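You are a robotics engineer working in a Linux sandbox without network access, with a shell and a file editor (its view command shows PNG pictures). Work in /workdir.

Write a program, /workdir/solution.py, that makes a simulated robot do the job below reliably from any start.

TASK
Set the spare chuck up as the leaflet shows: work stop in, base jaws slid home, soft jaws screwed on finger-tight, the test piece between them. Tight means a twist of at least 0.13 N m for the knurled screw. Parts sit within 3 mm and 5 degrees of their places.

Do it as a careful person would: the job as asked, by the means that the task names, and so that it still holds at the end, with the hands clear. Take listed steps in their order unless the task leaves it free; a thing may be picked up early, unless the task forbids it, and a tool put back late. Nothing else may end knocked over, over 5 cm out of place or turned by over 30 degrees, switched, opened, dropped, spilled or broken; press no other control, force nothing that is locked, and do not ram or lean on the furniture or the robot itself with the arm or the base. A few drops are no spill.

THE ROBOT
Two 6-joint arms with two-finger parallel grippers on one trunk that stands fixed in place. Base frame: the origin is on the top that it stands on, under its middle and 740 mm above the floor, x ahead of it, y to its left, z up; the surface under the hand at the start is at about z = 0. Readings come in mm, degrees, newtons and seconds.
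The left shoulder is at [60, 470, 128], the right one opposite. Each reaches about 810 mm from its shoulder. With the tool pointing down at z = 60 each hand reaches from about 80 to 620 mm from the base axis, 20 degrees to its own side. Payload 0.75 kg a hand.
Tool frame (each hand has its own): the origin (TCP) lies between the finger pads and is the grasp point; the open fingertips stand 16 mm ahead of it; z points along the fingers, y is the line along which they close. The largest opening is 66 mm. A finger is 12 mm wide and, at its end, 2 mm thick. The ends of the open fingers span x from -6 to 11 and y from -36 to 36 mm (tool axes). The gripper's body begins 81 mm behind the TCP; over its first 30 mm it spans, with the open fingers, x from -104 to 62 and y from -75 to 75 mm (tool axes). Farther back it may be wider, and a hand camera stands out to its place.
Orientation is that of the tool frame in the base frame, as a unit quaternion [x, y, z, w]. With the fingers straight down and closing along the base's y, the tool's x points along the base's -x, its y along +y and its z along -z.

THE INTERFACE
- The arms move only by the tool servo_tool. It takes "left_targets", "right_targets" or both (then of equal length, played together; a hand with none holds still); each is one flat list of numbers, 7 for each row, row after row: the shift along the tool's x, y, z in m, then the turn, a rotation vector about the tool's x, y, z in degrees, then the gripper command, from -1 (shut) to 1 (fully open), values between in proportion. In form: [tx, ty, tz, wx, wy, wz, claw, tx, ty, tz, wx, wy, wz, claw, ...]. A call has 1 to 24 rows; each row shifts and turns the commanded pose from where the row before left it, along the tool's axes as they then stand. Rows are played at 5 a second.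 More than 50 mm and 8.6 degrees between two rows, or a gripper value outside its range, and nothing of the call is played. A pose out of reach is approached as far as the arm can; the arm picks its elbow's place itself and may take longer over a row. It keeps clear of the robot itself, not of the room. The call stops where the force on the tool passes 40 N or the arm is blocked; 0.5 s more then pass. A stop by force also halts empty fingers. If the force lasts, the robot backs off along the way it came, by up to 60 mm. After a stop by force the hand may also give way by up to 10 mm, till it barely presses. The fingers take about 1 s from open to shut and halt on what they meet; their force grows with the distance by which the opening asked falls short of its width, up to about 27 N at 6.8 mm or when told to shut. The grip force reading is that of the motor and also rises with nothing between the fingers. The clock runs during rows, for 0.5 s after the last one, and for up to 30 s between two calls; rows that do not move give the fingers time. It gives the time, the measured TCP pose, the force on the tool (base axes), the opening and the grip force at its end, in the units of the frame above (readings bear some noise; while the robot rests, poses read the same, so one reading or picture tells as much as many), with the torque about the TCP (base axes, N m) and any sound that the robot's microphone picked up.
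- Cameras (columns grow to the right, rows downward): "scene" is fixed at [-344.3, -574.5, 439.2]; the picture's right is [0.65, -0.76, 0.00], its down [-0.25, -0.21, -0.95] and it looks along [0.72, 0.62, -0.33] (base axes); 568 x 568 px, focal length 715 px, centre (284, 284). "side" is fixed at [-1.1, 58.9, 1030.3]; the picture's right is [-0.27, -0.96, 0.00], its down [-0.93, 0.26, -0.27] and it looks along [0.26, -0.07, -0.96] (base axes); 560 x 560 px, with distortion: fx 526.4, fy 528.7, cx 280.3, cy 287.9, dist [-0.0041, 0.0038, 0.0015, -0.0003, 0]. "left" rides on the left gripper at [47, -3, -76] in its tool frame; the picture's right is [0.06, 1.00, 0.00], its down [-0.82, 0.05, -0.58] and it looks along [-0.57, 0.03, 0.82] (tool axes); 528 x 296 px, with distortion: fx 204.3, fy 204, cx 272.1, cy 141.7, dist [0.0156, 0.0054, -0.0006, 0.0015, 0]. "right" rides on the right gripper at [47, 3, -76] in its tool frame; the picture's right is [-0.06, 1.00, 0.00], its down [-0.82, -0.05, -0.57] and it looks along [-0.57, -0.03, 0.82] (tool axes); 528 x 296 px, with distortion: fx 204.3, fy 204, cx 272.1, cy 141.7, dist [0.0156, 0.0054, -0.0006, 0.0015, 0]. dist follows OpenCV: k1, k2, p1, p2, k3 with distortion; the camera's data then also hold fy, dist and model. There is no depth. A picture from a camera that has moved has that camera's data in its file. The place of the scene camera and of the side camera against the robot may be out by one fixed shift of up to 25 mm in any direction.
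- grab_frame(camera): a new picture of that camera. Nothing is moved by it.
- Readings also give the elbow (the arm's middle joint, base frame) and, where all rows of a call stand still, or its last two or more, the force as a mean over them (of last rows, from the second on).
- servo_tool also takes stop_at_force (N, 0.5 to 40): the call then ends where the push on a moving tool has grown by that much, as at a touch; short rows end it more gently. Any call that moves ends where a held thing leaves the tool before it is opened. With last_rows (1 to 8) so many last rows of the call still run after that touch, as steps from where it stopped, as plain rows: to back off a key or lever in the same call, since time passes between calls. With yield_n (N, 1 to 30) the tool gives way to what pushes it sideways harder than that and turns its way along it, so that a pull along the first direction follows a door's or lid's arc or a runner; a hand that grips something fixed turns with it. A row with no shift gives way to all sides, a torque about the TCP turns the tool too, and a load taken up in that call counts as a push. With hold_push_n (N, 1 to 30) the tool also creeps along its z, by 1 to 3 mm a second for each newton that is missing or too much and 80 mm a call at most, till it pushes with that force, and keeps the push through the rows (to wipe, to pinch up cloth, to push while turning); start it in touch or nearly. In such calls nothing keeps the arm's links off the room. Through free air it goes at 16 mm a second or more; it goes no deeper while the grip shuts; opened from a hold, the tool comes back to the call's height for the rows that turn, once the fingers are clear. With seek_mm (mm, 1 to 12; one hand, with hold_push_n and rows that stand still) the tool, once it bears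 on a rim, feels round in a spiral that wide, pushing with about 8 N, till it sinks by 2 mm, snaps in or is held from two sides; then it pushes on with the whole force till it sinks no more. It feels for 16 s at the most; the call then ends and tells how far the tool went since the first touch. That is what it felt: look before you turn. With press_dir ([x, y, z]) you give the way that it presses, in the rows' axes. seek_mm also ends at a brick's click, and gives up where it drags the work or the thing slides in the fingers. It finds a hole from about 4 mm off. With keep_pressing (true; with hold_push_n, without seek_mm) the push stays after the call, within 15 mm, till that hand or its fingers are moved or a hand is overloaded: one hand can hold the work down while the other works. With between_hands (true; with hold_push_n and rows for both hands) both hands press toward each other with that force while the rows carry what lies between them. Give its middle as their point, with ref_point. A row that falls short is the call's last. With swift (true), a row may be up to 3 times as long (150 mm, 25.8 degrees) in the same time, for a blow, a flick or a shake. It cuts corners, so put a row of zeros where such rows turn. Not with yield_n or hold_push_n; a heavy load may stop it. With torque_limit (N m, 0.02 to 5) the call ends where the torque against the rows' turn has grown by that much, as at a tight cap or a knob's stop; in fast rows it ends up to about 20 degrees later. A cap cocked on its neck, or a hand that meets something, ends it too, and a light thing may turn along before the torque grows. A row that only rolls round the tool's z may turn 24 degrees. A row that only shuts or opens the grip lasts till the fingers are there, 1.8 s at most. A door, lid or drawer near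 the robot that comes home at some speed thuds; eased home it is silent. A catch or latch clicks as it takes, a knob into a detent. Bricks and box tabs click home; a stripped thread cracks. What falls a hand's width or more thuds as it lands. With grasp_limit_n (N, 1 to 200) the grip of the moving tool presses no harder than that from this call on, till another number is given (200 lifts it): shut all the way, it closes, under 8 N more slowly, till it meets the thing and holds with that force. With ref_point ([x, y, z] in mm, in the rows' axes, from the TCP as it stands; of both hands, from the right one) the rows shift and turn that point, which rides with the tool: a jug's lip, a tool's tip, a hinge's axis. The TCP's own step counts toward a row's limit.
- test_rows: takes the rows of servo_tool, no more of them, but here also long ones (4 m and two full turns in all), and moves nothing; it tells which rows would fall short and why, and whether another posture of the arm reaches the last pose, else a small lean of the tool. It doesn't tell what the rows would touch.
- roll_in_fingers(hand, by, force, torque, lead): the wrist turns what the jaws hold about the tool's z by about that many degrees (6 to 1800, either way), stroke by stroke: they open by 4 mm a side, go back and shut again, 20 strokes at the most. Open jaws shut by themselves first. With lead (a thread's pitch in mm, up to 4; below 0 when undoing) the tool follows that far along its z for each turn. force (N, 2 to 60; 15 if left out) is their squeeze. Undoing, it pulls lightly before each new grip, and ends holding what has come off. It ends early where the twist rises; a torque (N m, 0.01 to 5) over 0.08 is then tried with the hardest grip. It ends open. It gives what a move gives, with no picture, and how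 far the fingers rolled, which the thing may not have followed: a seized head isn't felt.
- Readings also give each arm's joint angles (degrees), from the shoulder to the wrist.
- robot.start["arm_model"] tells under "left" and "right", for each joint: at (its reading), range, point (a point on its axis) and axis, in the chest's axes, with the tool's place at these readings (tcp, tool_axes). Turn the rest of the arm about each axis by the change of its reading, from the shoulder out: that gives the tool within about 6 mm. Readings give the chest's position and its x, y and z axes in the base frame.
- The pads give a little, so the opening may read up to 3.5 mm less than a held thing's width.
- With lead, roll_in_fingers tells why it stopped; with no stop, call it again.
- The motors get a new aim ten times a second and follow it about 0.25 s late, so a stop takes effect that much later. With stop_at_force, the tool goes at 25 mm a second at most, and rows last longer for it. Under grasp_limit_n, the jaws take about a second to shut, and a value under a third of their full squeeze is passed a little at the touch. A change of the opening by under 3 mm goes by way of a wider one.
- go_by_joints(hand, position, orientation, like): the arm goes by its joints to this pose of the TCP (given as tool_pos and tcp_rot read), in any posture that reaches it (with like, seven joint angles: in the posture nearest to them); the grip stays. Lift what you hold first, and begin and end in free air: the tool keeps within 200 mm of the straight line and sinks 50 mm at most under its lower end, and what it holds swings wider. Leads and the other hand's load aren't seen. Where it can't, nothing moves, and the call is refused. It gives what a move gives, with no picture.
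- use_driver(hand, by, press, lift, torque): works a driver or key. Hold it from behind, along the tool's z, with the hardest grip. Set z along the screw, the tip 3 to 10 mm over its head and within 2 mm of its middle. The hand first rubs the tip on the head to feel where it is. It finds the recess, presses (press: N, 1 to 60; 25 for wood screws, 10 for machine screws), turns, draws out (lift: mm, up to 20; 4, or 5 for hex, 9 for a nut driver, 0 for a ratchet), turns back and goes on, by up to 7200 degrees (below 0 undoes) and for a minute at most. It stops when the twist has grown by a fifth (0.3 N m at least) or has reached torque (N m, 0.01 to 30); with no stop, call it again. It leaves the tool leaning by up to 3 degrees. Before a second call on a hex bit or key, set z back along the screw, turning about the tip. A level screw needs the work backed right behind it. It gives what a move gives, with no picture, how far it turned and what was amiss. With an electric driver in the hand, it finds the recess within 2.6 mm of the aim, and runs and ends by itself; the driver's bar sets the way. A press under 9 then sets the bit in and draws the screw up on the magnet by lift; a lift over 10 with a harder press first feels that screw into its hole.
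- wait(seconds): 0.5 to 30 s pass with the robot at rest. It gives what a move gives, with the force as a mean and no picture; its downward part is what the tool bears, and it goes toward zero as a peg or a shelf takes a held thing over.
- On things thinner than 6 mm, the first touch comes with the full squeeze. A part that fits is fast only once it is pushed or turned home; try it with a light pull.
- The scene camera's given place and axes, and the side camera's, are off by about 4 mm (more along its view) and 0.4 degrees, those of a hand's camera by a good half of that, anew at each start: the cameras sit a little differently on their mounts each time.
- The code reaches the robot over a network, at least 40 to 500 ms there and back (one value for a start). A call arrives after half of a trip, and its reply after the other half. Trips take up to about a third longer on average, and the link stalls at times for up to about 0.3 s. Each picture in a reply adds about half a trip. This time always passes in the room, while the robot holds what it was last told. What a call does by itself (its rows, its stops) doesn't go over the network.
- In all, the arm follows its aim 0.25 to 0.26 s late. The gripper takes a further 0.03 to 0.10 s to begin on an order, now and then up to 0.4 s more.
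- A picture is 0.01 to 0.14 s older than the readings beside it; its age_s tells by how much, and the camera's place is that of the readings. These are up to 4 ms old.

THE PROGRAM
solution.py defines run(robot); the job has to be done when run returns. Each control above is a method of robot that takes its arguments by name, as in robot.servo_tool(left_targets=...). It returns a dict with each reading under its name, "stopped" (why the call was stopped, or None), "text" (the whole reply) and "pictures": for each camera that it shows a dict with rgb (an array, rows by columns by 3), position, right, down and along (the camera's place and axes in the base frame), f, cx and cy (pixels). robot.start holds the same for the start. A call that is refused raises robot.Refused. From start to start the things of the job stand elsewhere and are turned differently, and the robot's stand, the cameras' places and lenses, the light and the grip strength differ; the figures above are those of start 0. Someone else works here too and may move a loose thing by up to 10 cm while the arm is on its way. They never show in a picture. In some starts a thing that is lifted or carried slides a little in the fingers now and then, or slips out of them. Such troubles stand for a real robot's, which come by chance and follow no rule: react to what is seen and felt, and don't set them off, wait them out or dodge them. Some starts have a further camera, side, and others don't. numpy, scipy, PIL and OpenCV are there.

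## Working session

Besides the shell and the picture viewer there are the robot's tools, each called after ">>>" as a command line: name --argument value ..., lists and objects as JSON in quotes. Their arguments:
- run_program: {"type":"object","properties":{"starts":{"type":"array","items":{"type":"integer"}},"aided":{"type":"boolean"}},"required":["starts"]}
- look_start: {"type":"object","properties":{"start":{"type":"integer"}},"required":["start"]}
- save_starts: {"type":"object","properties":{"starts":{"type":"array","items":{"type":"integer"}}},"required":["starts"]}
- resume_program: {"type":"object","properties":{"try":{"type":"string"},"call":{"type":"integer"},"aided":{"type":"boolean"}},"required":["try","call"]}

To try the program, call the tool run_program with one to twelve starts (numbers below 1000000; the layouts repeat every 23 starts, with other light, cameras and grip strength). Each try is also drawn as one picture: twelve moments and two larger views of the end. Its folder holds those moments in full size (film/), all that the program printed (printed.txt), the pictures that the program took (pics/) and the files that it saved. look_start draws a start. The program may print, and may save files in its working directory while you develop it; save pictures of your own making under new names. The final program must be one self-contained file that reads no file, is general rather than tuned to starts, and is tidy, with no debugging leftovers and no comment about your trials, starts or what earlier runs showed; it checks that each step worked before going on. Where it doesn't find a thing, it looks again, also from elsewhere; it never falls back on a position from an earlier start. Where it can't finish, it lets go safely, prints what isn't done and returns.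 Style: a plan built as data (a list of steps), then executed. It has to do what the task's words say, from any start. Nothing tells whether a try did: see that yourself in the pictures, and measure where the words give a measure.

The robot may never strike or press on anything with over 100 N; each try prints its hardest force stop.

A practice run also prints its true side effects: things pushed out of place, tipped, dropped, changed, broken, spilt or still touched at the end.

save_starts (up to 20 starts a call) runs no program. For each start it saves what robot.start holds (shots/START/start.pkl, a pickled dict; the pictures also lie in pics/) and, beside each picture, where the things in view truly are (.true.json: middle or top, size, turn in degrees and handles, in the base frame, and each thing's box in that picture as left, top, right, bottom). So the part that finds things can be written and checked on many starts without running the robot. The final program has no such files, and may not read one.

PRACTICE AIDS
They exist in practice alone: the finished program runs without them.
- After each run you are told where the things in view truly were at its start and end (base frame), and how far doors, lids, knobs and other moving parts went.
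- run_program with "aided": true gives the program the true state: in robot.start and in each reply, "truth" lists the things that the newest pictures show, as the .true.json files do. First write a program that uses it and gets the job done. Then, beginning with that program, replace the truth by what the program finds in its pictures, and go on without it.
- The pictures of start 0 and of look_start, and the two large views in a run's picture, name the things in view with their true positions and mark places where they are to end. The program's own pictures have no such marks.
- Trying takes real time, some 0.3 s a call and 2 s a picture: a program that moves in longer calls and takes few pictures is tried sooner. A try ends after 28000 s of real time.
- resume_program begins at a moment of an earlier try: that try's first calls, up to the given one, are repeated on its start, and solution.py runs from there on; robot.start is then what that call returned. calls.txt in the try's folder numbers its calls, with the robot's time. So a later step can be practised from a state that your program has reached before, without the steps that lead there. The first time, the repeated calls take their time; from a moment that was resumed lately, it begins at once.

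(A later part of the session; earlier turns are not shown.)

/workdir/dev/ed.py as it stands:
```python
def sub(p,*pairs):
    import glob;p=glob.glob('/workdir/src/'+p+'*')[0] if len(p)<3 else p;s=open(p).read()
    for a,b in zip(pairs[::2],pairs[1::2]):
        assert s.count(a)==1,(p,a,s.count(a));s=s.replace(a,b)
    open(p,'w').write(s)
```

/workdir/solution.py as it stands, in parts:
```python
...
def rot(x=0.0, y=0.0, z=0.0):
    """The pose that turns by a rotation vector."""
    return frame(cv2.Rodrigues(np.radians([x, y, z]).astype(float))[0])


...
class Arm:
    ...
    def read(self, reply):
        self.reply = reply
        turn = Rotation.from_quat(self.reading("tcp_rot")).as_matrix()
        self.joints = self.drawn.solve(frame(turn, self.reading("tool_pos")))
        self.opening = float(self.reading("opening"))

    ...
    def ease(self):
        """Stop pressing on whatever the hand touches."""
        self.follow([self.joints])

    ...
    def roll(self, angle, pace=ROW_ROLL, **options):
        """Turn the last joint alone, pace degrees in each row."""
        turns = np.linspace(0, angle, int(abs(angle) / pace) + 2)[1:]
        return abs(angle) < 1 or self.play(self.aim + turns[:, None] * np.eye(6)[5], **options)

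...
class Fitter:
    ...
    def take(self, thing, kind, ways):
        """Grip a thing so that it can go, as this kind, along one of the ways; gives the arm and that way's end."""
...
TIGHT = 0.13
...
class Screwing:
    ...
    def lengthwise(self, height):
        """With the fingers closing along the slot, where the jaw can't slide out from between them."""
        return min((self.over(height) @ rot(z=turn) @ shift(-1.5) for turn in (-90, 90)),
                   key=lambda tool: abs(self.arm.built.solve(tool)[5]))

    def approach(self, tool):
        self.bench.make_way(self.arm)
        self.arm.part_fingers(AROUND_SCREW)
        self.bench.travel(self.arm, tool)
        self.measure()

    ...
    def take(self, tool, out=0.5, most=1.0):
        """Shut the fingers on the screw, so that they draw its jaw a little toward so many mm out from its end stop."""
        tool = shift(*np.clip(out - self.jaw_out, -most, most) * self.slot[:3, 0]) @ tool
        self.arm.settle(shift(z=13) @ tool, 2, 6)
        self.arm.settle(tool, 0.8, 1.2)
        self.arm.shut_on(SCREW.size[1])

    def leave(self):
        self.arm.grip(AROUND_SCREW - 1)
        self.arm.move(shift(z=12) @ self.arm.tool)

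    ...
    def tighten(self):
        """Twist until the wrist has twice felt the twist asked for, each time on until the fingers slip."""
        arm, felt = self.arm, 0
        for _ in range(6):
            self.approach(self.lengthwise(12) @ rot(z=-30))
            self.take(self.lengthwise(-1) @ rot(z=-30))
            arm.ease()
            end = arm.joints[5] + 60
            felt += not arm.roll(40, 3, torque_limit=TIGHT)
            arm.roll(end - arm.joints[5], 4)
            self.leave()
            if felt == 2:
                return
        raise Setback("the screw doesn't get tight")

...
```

```bash
cd /workdir && cat src/i_plan.py && cat dev/ed.py && cat dev/q20.py && cat dev/build.py
```

```text
# ---------------------------------------------------------------- the plan

class Job:
    """The steps of the leaflet."""

    def __init__(self, robot):
        self.bench = Bench(robot)
        self.scout = Scout(self.bench)
        self.fitter = Fitter(self.bench, self.scout)
        self.tops = {}

    def find_chuck(self):
        self.scout.find_chuck()

    def fit_stop(self):
        self.fitter.lower(STOP, self.bench.chuck.pose @ shift(z=CHUCK_TOP - SPIGOT), SPIGOT)

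    def fit_base_jaw(self, slot):
        home = self.bench.chuck.pose @ rot(z=slot) @ shift(BASE_HOME, 0, SLOT_FLOOR)
        self.tops[slot] = self.fitter.slide(home)

    def stack(self, slot, kind, spot, height, depth):
        """Lower a part to a height, over a spot of the part that went into this slot last."""
        jaw = self.tops[slot]
        seat = shift(*apply(jaw.pose, spot)[:2], height) @ rot(z=bearing(jaw.pose[:, 0]))
        self.tops[slot] = self.fitter.lower(kind, seat, depth, jaw)

    def fit_soft_jaw(self, slot):
        self.stack(slot, SOFT, (THREAD_X - SOFT_HOLE_X, 0, BASE_TOP), SLOT_FLOOR + BASE_TOP, PINS)

    def set_screw(self, slot):
        self.stack(slot, SCREW, (SOFT_HOLE_X, 0, SOFT_LOW), SLOT_FLOOR + BASE_TOP, SOFT_LOW)

    def screwing(self, slot):
        return Screwing(self.bench, self.tops[slot], slot)

    def run_screw_down(self, slot):
        self.screwing(slot).run_down()

    def tighten_screw(self, slot):
        self.screwing(slot).tighten()

    def leave_room(self, slot):
        self.screwing(slot).shift_jaw(2, 1.5, 2.7)

    def fit_test_piece(self):
        floor = CHUCK_TOP - SPIGOT + STOP_TOP
        self.fitter.lower(RING, self.bench.chuck.pose @ shift(z=floor), STEP_TOP - floor, snug=False)

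    def close_jaw(self, slot):
        self.screwing(slot).shift_jaw(0, -3, 1.2)

    def withdraw(self):
        for arm in self.bench.arms:
            self.bench.park(arm)


Step = namedtuple("Step", "what action arguments", defaults=[()])


def for_each_slot(*steps):
    return [Step(f"{what} (slot {number})", action, (slot,))
            for number, slot in enumerate(SLOTS, 1) for what, action in steps]


PLAN = [
    Step("find the chuck", Job.find_chuck),
    Step("put the work stop in", Job.fit_stop),
    *for_each_slot(("slide a base jaw home", Job.fit_base_jaw)),
    *for_each_slot(("put a soft jaw on", Job.fit_soft_jaw)),
    *for_each_slot(("set a screw in", Job.set_screw)),
    *for_each_slot(("run the screw down", Job.run_screw_down),
                   ("tighten the screw", Job.tighten_screw),
                   ("leave room for the test piece", Job.leave_room)),
    Step("put the test piece between the jaws", Job.fit_test_piece),
    *for_each_slot(("bring the jaw up to the test piece", Job.close_jaw)),
    Step("take the hands away", Job.withdraw),
]
TRIES = 7


def carry_out(job, step):
    """Try a step until it has worked; tells whether it has."""
    for _ in range(TRIES):
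        try:
            step.action(job, *step.arguments)
            return True
        except Setback as setback:
            print(f"{step.what}: {setback}")
        for _ in range(3):
            with suppress(Setback):
                job.fitter.recover()
                break
    return False


def run(robot):
    job = Job(robot)
    for number, step in enumerate(PLAN):
        if not carry_out(job, step):
            with suppress(Setback):
                job.withdraw()
            print("Not done: " + "; ".join(step.what for step in PLAN[number:-1] or [step]))
            return
    print("The chuck is set up.")
def sub(p,*pairs):
    import glob;p=glob.glob('/workdir/src/'+p+'*')[0] if len(p)<3 else p;s=open(p).read()
    for a,b in zip(pairs[::2],pairs[1::2]):
        assert s.count(a)==1,(p,a,s.count(a));s=s.replace(a,b)
    open(p,'w').write(s)
exec(open('/workdir/dev/lg.py').read())
A=[];B=[]
for d in sorted(glob.glob('runs/026_*')+glob.glob('runs/029_*')+glob.glob('runs/030_*')):
    if not glob.glob(d+'/state_24_*'): continue
    T=open(d+'/trace.txt').read()
    for st,out in((24,A),(20,B)):
        L=Log(d,st);last=int(re.findall(r'pic (\d+)',T[:T.index('STATE %d '%st)])[-1]);c=(inv(L.off)@L.b.chuck.pose)[:2,3]
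        row=[]
        for s in SLOTS:
            u=rot(z=s)[:2,0];r=[(np.array(t['centre'][:2])-c)@u-o for i in range(last,last-6,-1) for n,o in(('knurled',63),('base',60),('soft',57.7)) for t in L.truth(n,i) if norm(t['centre'][:2]-c-o*u)<9][:3]
            row.append((L.job.screwing(s).jaw_out,np.mean(r)))
        out.append(row)
for n,X in(('end',np.array(A)),('room',np.array(B))):
    print(n,len(X),'meas',X[...,0].mean(0),'true',X[...,1].mean(0),'min',X[...,1].min(0),'max',X[...,1].max(0),'bias',(X[...,0]-X[...,1]).mean(0),(X[...,0]-X[...,1]).min(0),(X[...,0]-X[...,1]).max(0))
print(BASE_HOME,THREAD_X,SOFT_HOLE_X)
# build.py MAIN [LAST] [state file]   -> dev solution;  build.py final -> clean solution
import sys,glob,base64,zlib
s=''.join(open(f).read() for f in sorted(glob.glob('/workdir/src/*.py')))
if sys.argv[1]!='final':
    st=base64.b64encode(zlib.compress(open(glob.glob(sys.argv[3])[0],'rb').read())) if len(sys.argv)>3 else None
    s+=open('/workdir/dev/harness.py').read()+f'CALL0={glob.glob(sys.argv[3])[0].split("_")[-1][:-4] if st else 0}\nSTATE={st!r}\nLAST={sys.argv[2] if len(sys.argv)>2 else 99}\n'+open(f'/workdir/dev/{sys.argv[1]}.py').read()
open('/workdir/solution.py','w').write(s);compile(s,'s','exec')
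if len(sys.argv)>3: print(glob.glob(sys.argv[3])[0])
```

```bash
cd /workdir && cp final_v1.py solution.py && python3 - <<'EOF'
exec(open('dev/ed.py').read())
sub('h','''        """Twist until the wrist has twice felt the twist asked for, each time on until the fingers slip."""
        arm, felt = self.arm, 0
        for _ in range(6):
            self.approach(self.lengthwise(12) @ rot(z=-30))
            self.take(self.lengthwise(-1) @ rot(z=-30))
            arm.ease()
            end = arm.joints[5] + 60
            felt += not arm.roll(40, 3, torque_limit=TIGHT)
            arm.roll(end - arm.joints[5], 4)
            self.leave()
            if felt == 2:
''','''        """Twist until the wrist has felt the twist asked for four times, each time on until the fingers slip."""
        arm, felt = self.arm, 0
        for _ in range(10):
            self.approach(self.lengthwise(12) @ rot(z=-45))
            self.take(self.lengthwise(-1) @ rot(z=-45))
            arm.ease()
            end = arm.joints[5] + 90
            felt += not arm.roll(50, 3, torque_limit=TIGHT)
            arm.roll(end - arm.joints[5], 6)
            self.leave()
            if felt == 4:
''')
EOF
sed -i '1i import re' dev/q20.py; timeout 500 python3 dev/q20.py; cat dev/q19.py; cat dev/lg.py
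```

```text
end 31 meas [0.5 0.6 0.6] true [0.8 0.6 0.5] min [ 0.1  0.1 -0. ] max [1.1 1.3 1.5] bias [-0.3 -0.   0.2] [-0.8 -0.9 -0.3] [0.3 0.3 0.5]
room 31 meas [1.9 1.9 1.9] true [1.7 1.6 1.6] min [1.1 1.  1.1] max [2.8 2.5 2.5] bias [0.1 0.3 0.2] [-0.4 -0.2 -0.5] [0.4 0.6 0.6]
60.0 3.0 5.3
import pickle,glob,re,numpy as np
for d in sorted(glob.glob('runs/020_*')+glob.glob('runs/026_*')+glob.glob('runs/029_*')+glob.glob('runs/030_*')):
    T=open(d+'/trace.txt').read();P={e[1]:e[4] for e in pickle.load(open(d+'/ev.pkl','rb')) if e[0]=='pic'}
    c=[t['centre'] for v in P.values() for t in v or [] if t['name']=='parts bin'][0];c=np.array([c[0]-250,c[1]+490])
    out=[];g=[];slip=[];free=[];n=0
    for s in T.split(' STEP ')[1:]:
        if s.startswith('run the'): free+=[float(x) for x in re.findall(r'roll<run_down.* o1[5-8].* T([-0-9.]+) q\S+ g\d+ *$',s,flags=re.M)]
        if s.startswith('tighten'):
            k=int(s.split('slot ')[1][0])-1;a=np.radians((180,60,-60)[k]);p=c+64*np.array([np.cos(a),np.sin(a)])
            pics=sorted({int(x) for x in re.findall(r'pic (\d+)',s)});pics+=[pics[-1]+1]
            y=[t['yaw'] for i in pics for t in P.get(i) or [] if t['name']=='knurled screw' and np.linalg.norm(t['centre'][:2]-p)<9]
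            out.append('/'.join('%.0f'%((a-b+180)%360-180) for a,b in zip(y,y[1:])))
            m=re.findall(r'roll<tighten.* T([-0-9.]+) q\S+ g(\d+)',s);g+=[int(x[1]) for x in m];slip+=[float(x[0]) for x in m[1::2]];n+=len(m)//2
    if g: print(d[5:].replace('_start','s'),'g%d'%np.median(g),'strokes',n,'slip %.3f free %.3f'%(np.mean(slip),np.mean(free)),*out)
# helpers for offline work on logged runs
import sys,glob,pickle,types,cv2,time
exec(''.join(open(f).read() for f in sorted(glob.glob('/workdir/src/*.py'))))
cv2.setNumThreads(1);np.set_printoptions(precision=1,suppress=True,linewidth=200)
for _i,_k in enumerate(TOPPLED): globals()['TOPPLED%d'%_i]=_k
class U(pickle.Unpickler):
    def persistent_load(s,k): return None if k=='robot' else globals().get(k)
class Log:
    def __init__(s,run,state=2):
        s.dir=run if '/' in run else '/workdir/runs/'+run.replace('s','_start');s.name=s.dir.split('/')[-1].replace('_start','s')
        s.job,_=U(open(glob.glob(f'{s.dir}/state_{state}_*')[0],'rb')).load();s.b=s.job.bench;s.job.fitter.__dict__.setdefault("failed",[])
        s.EV=pickle.load(open(f'{s.dir}/ev.pkl','rb'));s.P={e[1]:e for e in s.EV if e[0]=='pic'};s.V={e[1]:e for e in s.EV if e[0]=='view'}
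        c=[t['centre'] for e in s.P.values() for t in e[4] or [] if t['name']=='parts bin']
        s.off=s.b.chuck.pose@shift(250-c[0][0],-490-c[0][1]) if c else np.eye(4)   # truth frame -> my frame
    def view(s,i):
        p=dict(s.P[i][3]);p['rgb']=cv2.imdecode(p['rgb'],1);v=View(p);v.mask_fingers(inv(s.V[i][4]),s.V[i][5])
        a=s.b.arms[s.V[i][2]=='right'];a.joints=s.V[i][6];v.pose=a.built.frames(a.joints)[-1];v.raw=p['rgb'];return a,v
    def truth(s,name,i=None):
        return [t for k,e in s.P.items() if i in(None,k) for t in e[4] or [] if name in t['name']]
def kn(k): return next(n for n,v in globals().items() if v is k and n not in('_k','k'))
def ds(t): return f'{kn(t.kind)} {t.pose[:3,3].round()} {bearing(t.pose[:,0]):.0f}'
```

```bash
cd /workdir && cat src/e_arm.py
```

```text
# ---------------------------------------------------------------- the arms

SHOULDERS = {"left": (60, 470, 128), "right": (60, -470, 128)}
MOUNTS = {"left": shift(47.04, -2.85, -75.69) @ rot(-28.07, -26.44, 83.63),
          "right": shift(47.02, 2.94, -75.89) @ rot(-26.85, -28.52, 90.23)}
UPPER_ARM, FOREARM, HAND = np.array([59.55, 0, 300]), 300.0, 199.8
LINKS = [shift(), shift(), shift(*UPPER_ARM), shift(z=FOREARM), shift(), shift(z=HAND)]
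AXES = (2, 1, 1, 2, 1, 2)
FOREARM_POINTS = grid((-32, 0, 32), (-32, 0, 32), range(90, 331, 30))
FOOT = column_shape((116, 90), (40, 150))  # the room about its own foot that an arm won't take its hand into
LOWEST, HIGHEST = np.array([[-150, -100, 12, -120, 10, -174], [150, 69, 170, 120, 125, 174]])
STIFFNESS = np.radians([170e3, 400e3, 640e3, 90e3, 150e3, 50e3])  # N mm for each degree
LEARNING = np.array([0.1, 0.5, 0.25, 0.1, 0.1, 0.1])
BUILD_DOUBT = spread(25, 25, 10, 0.7, 0.7, 2, 0.5, 1.5, 1.5, 3, 3, 3, 0.5, 0.3, 0.7, 0.2, 0.2, 0.2)
MOUNT_DOUBT = spread(3, 3, 3, 0.2, 0.2, 0.2)
ROW_SHIFT, ROW_TURN, ROW_ROLL, ROWS = 45.0, 8.2, 23.0, 24
WIDEST = 66.0


class Linkage:
    """An arm's geometry, with errors in its foot, joints and camera that sightings of the chuck bring out."""

    def __init__(self, side, reserve):
        self.foot, self.mount = shift(*SHOULDERS[side]), MOUNTS[side]
        self.reach = norm(UPPER_ARM) + FOREARM - reserve
        self.errors, self.doubt, self.trim = np.zeros(18), BUILD_DOUBT, np.eye(4)
        self.sightings = []

    def frames(self, joints):
        """The poses of the foot, the six joints (the last of which is the tool) and the camera."""
        poses = [self.trim @ nudged(self.foot, self.errors[:6])]
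        for link, axis, angle in zip(LINKS, AXES, joints + self.errors[6:12]):
            poses.append(poses[-1] @ link @ rot(*angle * np.eye(3)[axis]))
        return poses + [nudged(poses[-1], self.errors[12:]) @ self.mount]

    def tool(self, joints):
        return self.frames(joints)[-2]

    def solve(self, tool):
        """The joints for a pose; where it is too far off, the tool leans to get there."""
        tool = inv(self.trim @ nudged(self.foot, self.errors[:6])) @ tool
        place, upper = tool[:3, 3], norm(UPPER_ARM)
        lean = max(0.0, arccos(tool[:3, 2] @ unit(place)) - corner(norm(place), HAND, self.reach))
        tool = rot(*lean * unit(np.cross(tool[:3, 2], place))) @ tool
        wrist = place - HAND * tool[:3, 2]
        span, crook = min(norm(wrist), self.reach), arccos(UPPER_ARM[2] / upper)
        shoulder = arccos(unit(wrist)[2]) - corner(upper, span, FOREARM) - crook
        elbow = 180 - corner(upper, FOREARM, span) + crook
        rest = inv(rot(z=bearing(wrist)) @ rot(y=shoulder + elbow)) @ tool
        joints = (bearing(wrist), shoulder, elbow,
                  bearing(rest[:2, 2]), arccos(rest[2, 2]), bearing((-rest[2, 0], rest[2, 1])))
        return wrapped(joints - self.errors[6:12])

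    def wrist(self, tool):
        """Where the wrist is at this pose, from the shoulder."""
        return apply(inv(self.trim @ nudged(self.foot, self.errors[:6])) @ tool, (0, 0, -HAND))

    def slack(self, tool):
        """How much farther the wrist could be stretched out from this pose."""
        return self.reach - norm(self.wrist(tool))

    def slopes(self, joints, pose):
        """How a pose that rides with the camera moves with each of the errors."""
        poses = self.frames(joints)
        return np.column_stack([carried(poses[0], pose)]
                               + [carried(joint, pose)[:, 3 + axis] for joint, axis in zip(poses[1:], AXES)]
                               + [carried(poses[-2], pose)])

    def doubt_at(self, joints, pose):
        slopes = self.slopes(joints, pose)
        return slopes @ self.doubt @ slopes.T + spread(0.6, 0.6, 0.6, 0.15, 0.15, 0.15)

    def learn(self, joints, fit, chuck):
        """Take in that the camera, at these joints, saw the chuck as the fit says."""
        weight = np.linalg.solve(np.eye(6) + fit.known @ spread(0.25, 0.25, 0.3, 0.08, 0.08, 0.08), fit.known)
        self.sightings.append((joints, fit.pose, weight))
        self.trim = np.eye(4)
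        for _ in range(4 if len(self.sightings) < 8 else 1):
            known = np.linalg.inv(BUILD_DOUBT)
            pull = -known @ self.errors
            for angles, seen, weight in self.sightings:
                seems = self.frames(angles)[-1] @ seen
                slopes, miss = self.slopes(angles, seems), gap(seems, chuck)
                known += slopes.T @ weight @ slopes
                pull += slopes.T @ weight @ miss
            self.doubt = np.linalg.inv(known)
            self.errors = self.errors + self.doubt @ pull
        self.trim = chuck @ inv(self.frames(joints)[-1] @ fit.pose)


class Arm:
    """Moves one arm in the room's frame, making up for the sag and friction of its joints."""

    def __init__(self, robot, side):
        self.robot, self.side = robot, side
        self.drawn, self.built = Linkage(side, 0), Linkage(side, 3.3)
        self.aim, self.claw, self.sag = None, 1.0, np.zeros(6)
        self.held = self.grasp = self.width = self.halt = None
        self.mount_gaps, self.load_seen = [], False
        self.read(robot.start)
        self.bias = self.tool_behind(View(robot.start["pictures"][side]))[:3, 3] - self.reading("tool_pos")

    def reading(self, name):
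        return np.array(self.reply[f"{self.side}_{name}"], float)

    def read(self, reply):
        self.reply = reply
        turn = Rotation.from_quat(self.reading("tcp_rot")).as_matrix()
        self.joints = self.drawn.solve(frame(turn, self.reading("tool_pos")))
        self.opening = float(self.reading("opening"))

    @property
    def tool(self):
        return self.built.tool(self.joints)

    @property
    def load(self):
        return self.tool @ self.grasp

    def grips(self):
        return -4.5 < self.opening - self.width < 2

    def body(self, tool, opening):
        """Points all over the hand and the forearm, with the tool at this pose."""
        forearm = self.built.frames(self.built.solve(tool))[3]
        return np.vstack([apply(tool, hand_points(round(opening))), apply(forearm, FOREARM_POINTS)])

    def bulk(self, tool):
        """The same with the fingers as they are, and their load."""
        load = [apply(tool @ self.grasp, corners(self.held.kind))] if self.held else []
        return np.vstack([self.body(tool, self.opening), *load])

    def foot_room(self, tool):
        """How far the hand, at this pose, stays from the arm's own foot."""
        tool = inv(shift(*SHOULDERS[self.side][:2])) @ self.drawn.tool(self.built.solve(tool))
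        return FOOT.clearance(apply(tool, hand_points(WIDEST)))

    def leeway(self, tool):
        """How many degrees the joints are from their ends at this pose."""
        joints = self.built.solve(tool)
        return np.minimum(joints - LOWEST, HIGHEST - joints).min()

    def tool_behind(self, view):
        return view.pose @ inv(self.drawn.mount)

    def picture(self):
        """A new view from the hand's camera, with the fingers masked out."""
        view = View(self.robot.grab_frame(camera=self.side)["pictures"][self.side])
        self.joints = self.drawn.solve(shift(*-self.bias) @ self.tool_behind(view))
        if len(self.mount_gaps) < 5 and self.opening > WIDEST - 2:
            self.find_mount(view)
        view.mask_fingers(inv(self.built.mount), self.opening)
        view.pose = self.built.frames(self.joints)[-1]
        return view

    def find_mount(self, view):
        """Tell from the outline of the open fingers where the camera truly sits."""
        drawn, fingers = inv(self.drawn.mount), fingers_shape(WIDEST)
        fit = best_of(view.fit(fingers, drawn, MOUNT_DOUBT, drawn @ shift(*offset), reaches=(7, 5, 3, 2, 1.5))
                      for offset in grid((-4.5, -1.5, 1.5, 4.5), (-3, 0, 3), (-5, 0, 5)))
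        if fit.share > 0.5:
            self.mount_gaps.append(gap(drawn, fit.pose))
            self.built.mount = inv(nudged(drawn, np.median(self.mount_gaps, 0)))

    def droop(self, joints):
        """By how much the joints hang behind their aim, and how far friction holds them either side of that."""
        out = norm((self.drawn.tool(joints) - self.drawn.foot)[:2, 3])
        return (self.sag + (0, -0.003 * out, -0.3, 0, 0, 0),
                np.array([0.16, 0.3 + 0.0018 * out, 0.35, 0.17, 0.24, 0.2]))

    def take_aim(self):
        """Rows count from the commanded pose: make that a known one, where the arm stands."""
        aim = np.clip(self.joints + self.droop(self.joints)[0], LOWEST, HIGHEST)
        pose = self.drawn.tool(aim)
        try:
            self.read(self.robot.go_by_joints(hand=self.side, position=pose[:3, 3].tolist(),
                                              orientation=Rotation.from_matrix(pose[:3, :3]).as_quat().tolist()))
        except self.robot.Refused:
            pass
        self.aim = aim

    def play(self, aims, rest=0, **options):
        """Send the aim through these joints; tells whether it got to their end."""
        rows, pose = [], self.drawn.tool(self.aim)
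        for aim in np.clip(aims, LOWEST, HIGHEST):
            while True:
                ahead = aim
                while (size := row_size(step := gap(pose, self.drawn.tool(ahead)))) > 1:
                    ahead = self.aim + (ahead - self.aim) / (size + 0.02)
                rows.append(np.round([*step[:3] / 1000, *step[3:], self.claw], 8))
                pose, self.aim = nudged(pose, step), ahead
                if ahead is aim:
                    break
        rows += [[0] * 6 + [self.claw]] * rest
        astray = False
        for first in range(0, len(rows), ROWS):
            targets = {f"{self.side}_targets": np.ravel(rows[first:first + ROWS]).tolist()}
            try:
                self.read(self.robot.servo_tool(**targets, **options))
            except self.robot.Refused as refusal:
                self.take_aim()
                raise Setback(f"a move was refused: {refusal}") from refusal
            self.halt = self.reply["stopped"]
            astray |= "out of reach" in self.reply["text"]
            if self.halt or astray:
                self.take_aim()
            if self.held and not self.grips():
                raise Setback(f"the {self.held.kind.name} has slipped from the fingers")
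            if self.halt:
                return False
        return True

    def follow(self, path, **options):
        """Lead the joints along a path, each ahead of its friction."""
        aims, way = [], np.zeros(6)
        for before, joints in zip([self.joints, *path], path):
            way = np.clip(way + (joints - before) / 0.1, -1, 1)
            droop, friction = self.droop(joints)
            aims.append(joints + droop + way * friction)
        return self.play(aims, **options)

    def pushing(self, tool, force):
        """The joints to ask for so that the tool, at this pose, pushes with the force."""
        joints = self.built.solve(tool)
        levers = np.degrees(self.built.slopes(joints, frame(place=tool[:3, 3]))[:3, 6:12])
        return joints + np.asarray(force, float) @ levers / STIFFNESS

    def line(self, goal, pace, force=(0, 0, 0)):
        """Joints along the straight way to a pose, pace mm apart."""
        start = self.tool
        step = gap(start, goal)
        count = int(max(norm(step[:3]) / pace, norm(step[3:]) / 6)) + 1
        return [self.pushing(nudged(start, step * (k + 1) / count), force) for k in range(count)]

    def run(self, path):
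        """Follow a path through free air."""
        if not self.follow(path, rest=1):
            raise Setback(f"the {self.side} arm was stopped: {self.halt}")
        self.sag += LEARNING * np.clip(np.clip(path[-1], LOWEST, HIGHEST) - self.joints, -1, 1)

    def move(self, goal, pace=12.0):
        self.run(self.line(goal, pace))

    def settle(self, goal, across, upright, pace=7.0):
        """Move until the tool stands within so many mm of the goal, across and in height."""
        for _ in range(4):
            miss = (goal - self.tool)[:3, 3]
            if norm(miss[:2]) < across and abs(miss[2]) < upright and norm(gap(self.tool, goal)[3:]) < 1:
                break
            self.move(goal, pace)
            if norm((goal - self.tool)[:3, 3]) > 14:
                raise Setback(f"something is in the way of the {self.side} hand")

    def ease(self):
        """Stop pressing on whatever the hand touches."""
        self.follow([self.joints])

    def press(self, goal, force=(0, 0, 0), pace=2.0, **options):
        """Move toward a pose that something may stand in the way of."""
        return self.follow(self.line(goal, pace, force), rest=1, **options)

    def stir(self, goal, force, offsets):
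        """Keep pressing toward a pose while sliding through small offsets from it."""
        return self.follow([self.pushing(shift(*offset) @ goal, force + 1.5 * unit(offset))
                            for offset in [*offsets, np.zeros(3)]], rest=1)

    def roll(self, angle, pace=ROW_ROLL, **options):
        """Turn the last joint alone, pace degrees in each row."""
        turns = np.linspace(0, angle, int(abs(angle) / pace) + 2)[1:]
        return abs(angle) < 1 or self.play(self.aim + turns[:, None] * np.eye(6)[5], **options)

    def part_fingers(self, opening):
        """Ask for an opening from the next move on."""
        self.claw = 2 * opening / WIDEST - 1

    def grip(self, opening):
        self.part_fingers(opening)
        self.play([self.aim])

    def shut_on(self, width):
        self.grip(0)
        self.width = width
        if not self.grips():
            raise Setback("the fingers didn't shut on the part")


def row_size(step):
    if norm(step[:5]) < 1e-8:
        return abs(step[5]) / ROW_ROLL
    return max(norm(step[:3]) / ROW_SHIFT, norm(step[3:]) / ROW_TURN)


def arccos(value):
    return float(np.degrees(np.arccos(np.clip(value, -1, 1))))


def corner(a, b, opposite):
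    """The angle between the sides a and b of a triangle."""
    return arccos((a * a + b * b - opposite * opposite) / (2 * a * b))
```

```bash
cd /workdir && python3 dev/build.py final && awk 'length>120' solution.py | wc -l && wc -l solution.py && cp solution.py final_v2.py && diff final_v1.py final_v2.py
```

```text
0
1782 solution.py
1652c1652
<         """Twist until the wrist has twice felt the twist asked for, each time on until the fingers slip."""
---
>         """Twist until the wrist has felt the twist asked for four times, each time on until the fingers slip."""
1654,1656c1654,1656
<         for _ in range(6):
<             self.approach(self.lengthwise(12) @ rot(z=-30))
<             self.take(self.lengthwise(-1) @ rot(z=-30))
---
>         for _ in range(10):
>             self.approach(self.lengthwise(12) @ rot(z=-45))
>             self.take(self.lengthwise(-1) @ rot(z=-45))
1658,1660c1658,1660
<             end = arm.joints[5] + 60
<             felt += not arm.roll(40, 3, torque_limit=TIGHT)
<             arm.roll(end - arm.joints[5], 4)
---
>             end = arm.joints[5] + 90
>             felt += not arm.roll(50, 3, torque_limit=TIGHT)
>             arm.roll(end - arm.joints[5], 6)
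1662c1662
<             if felt == 2:
---
>             if felt == 4:
```

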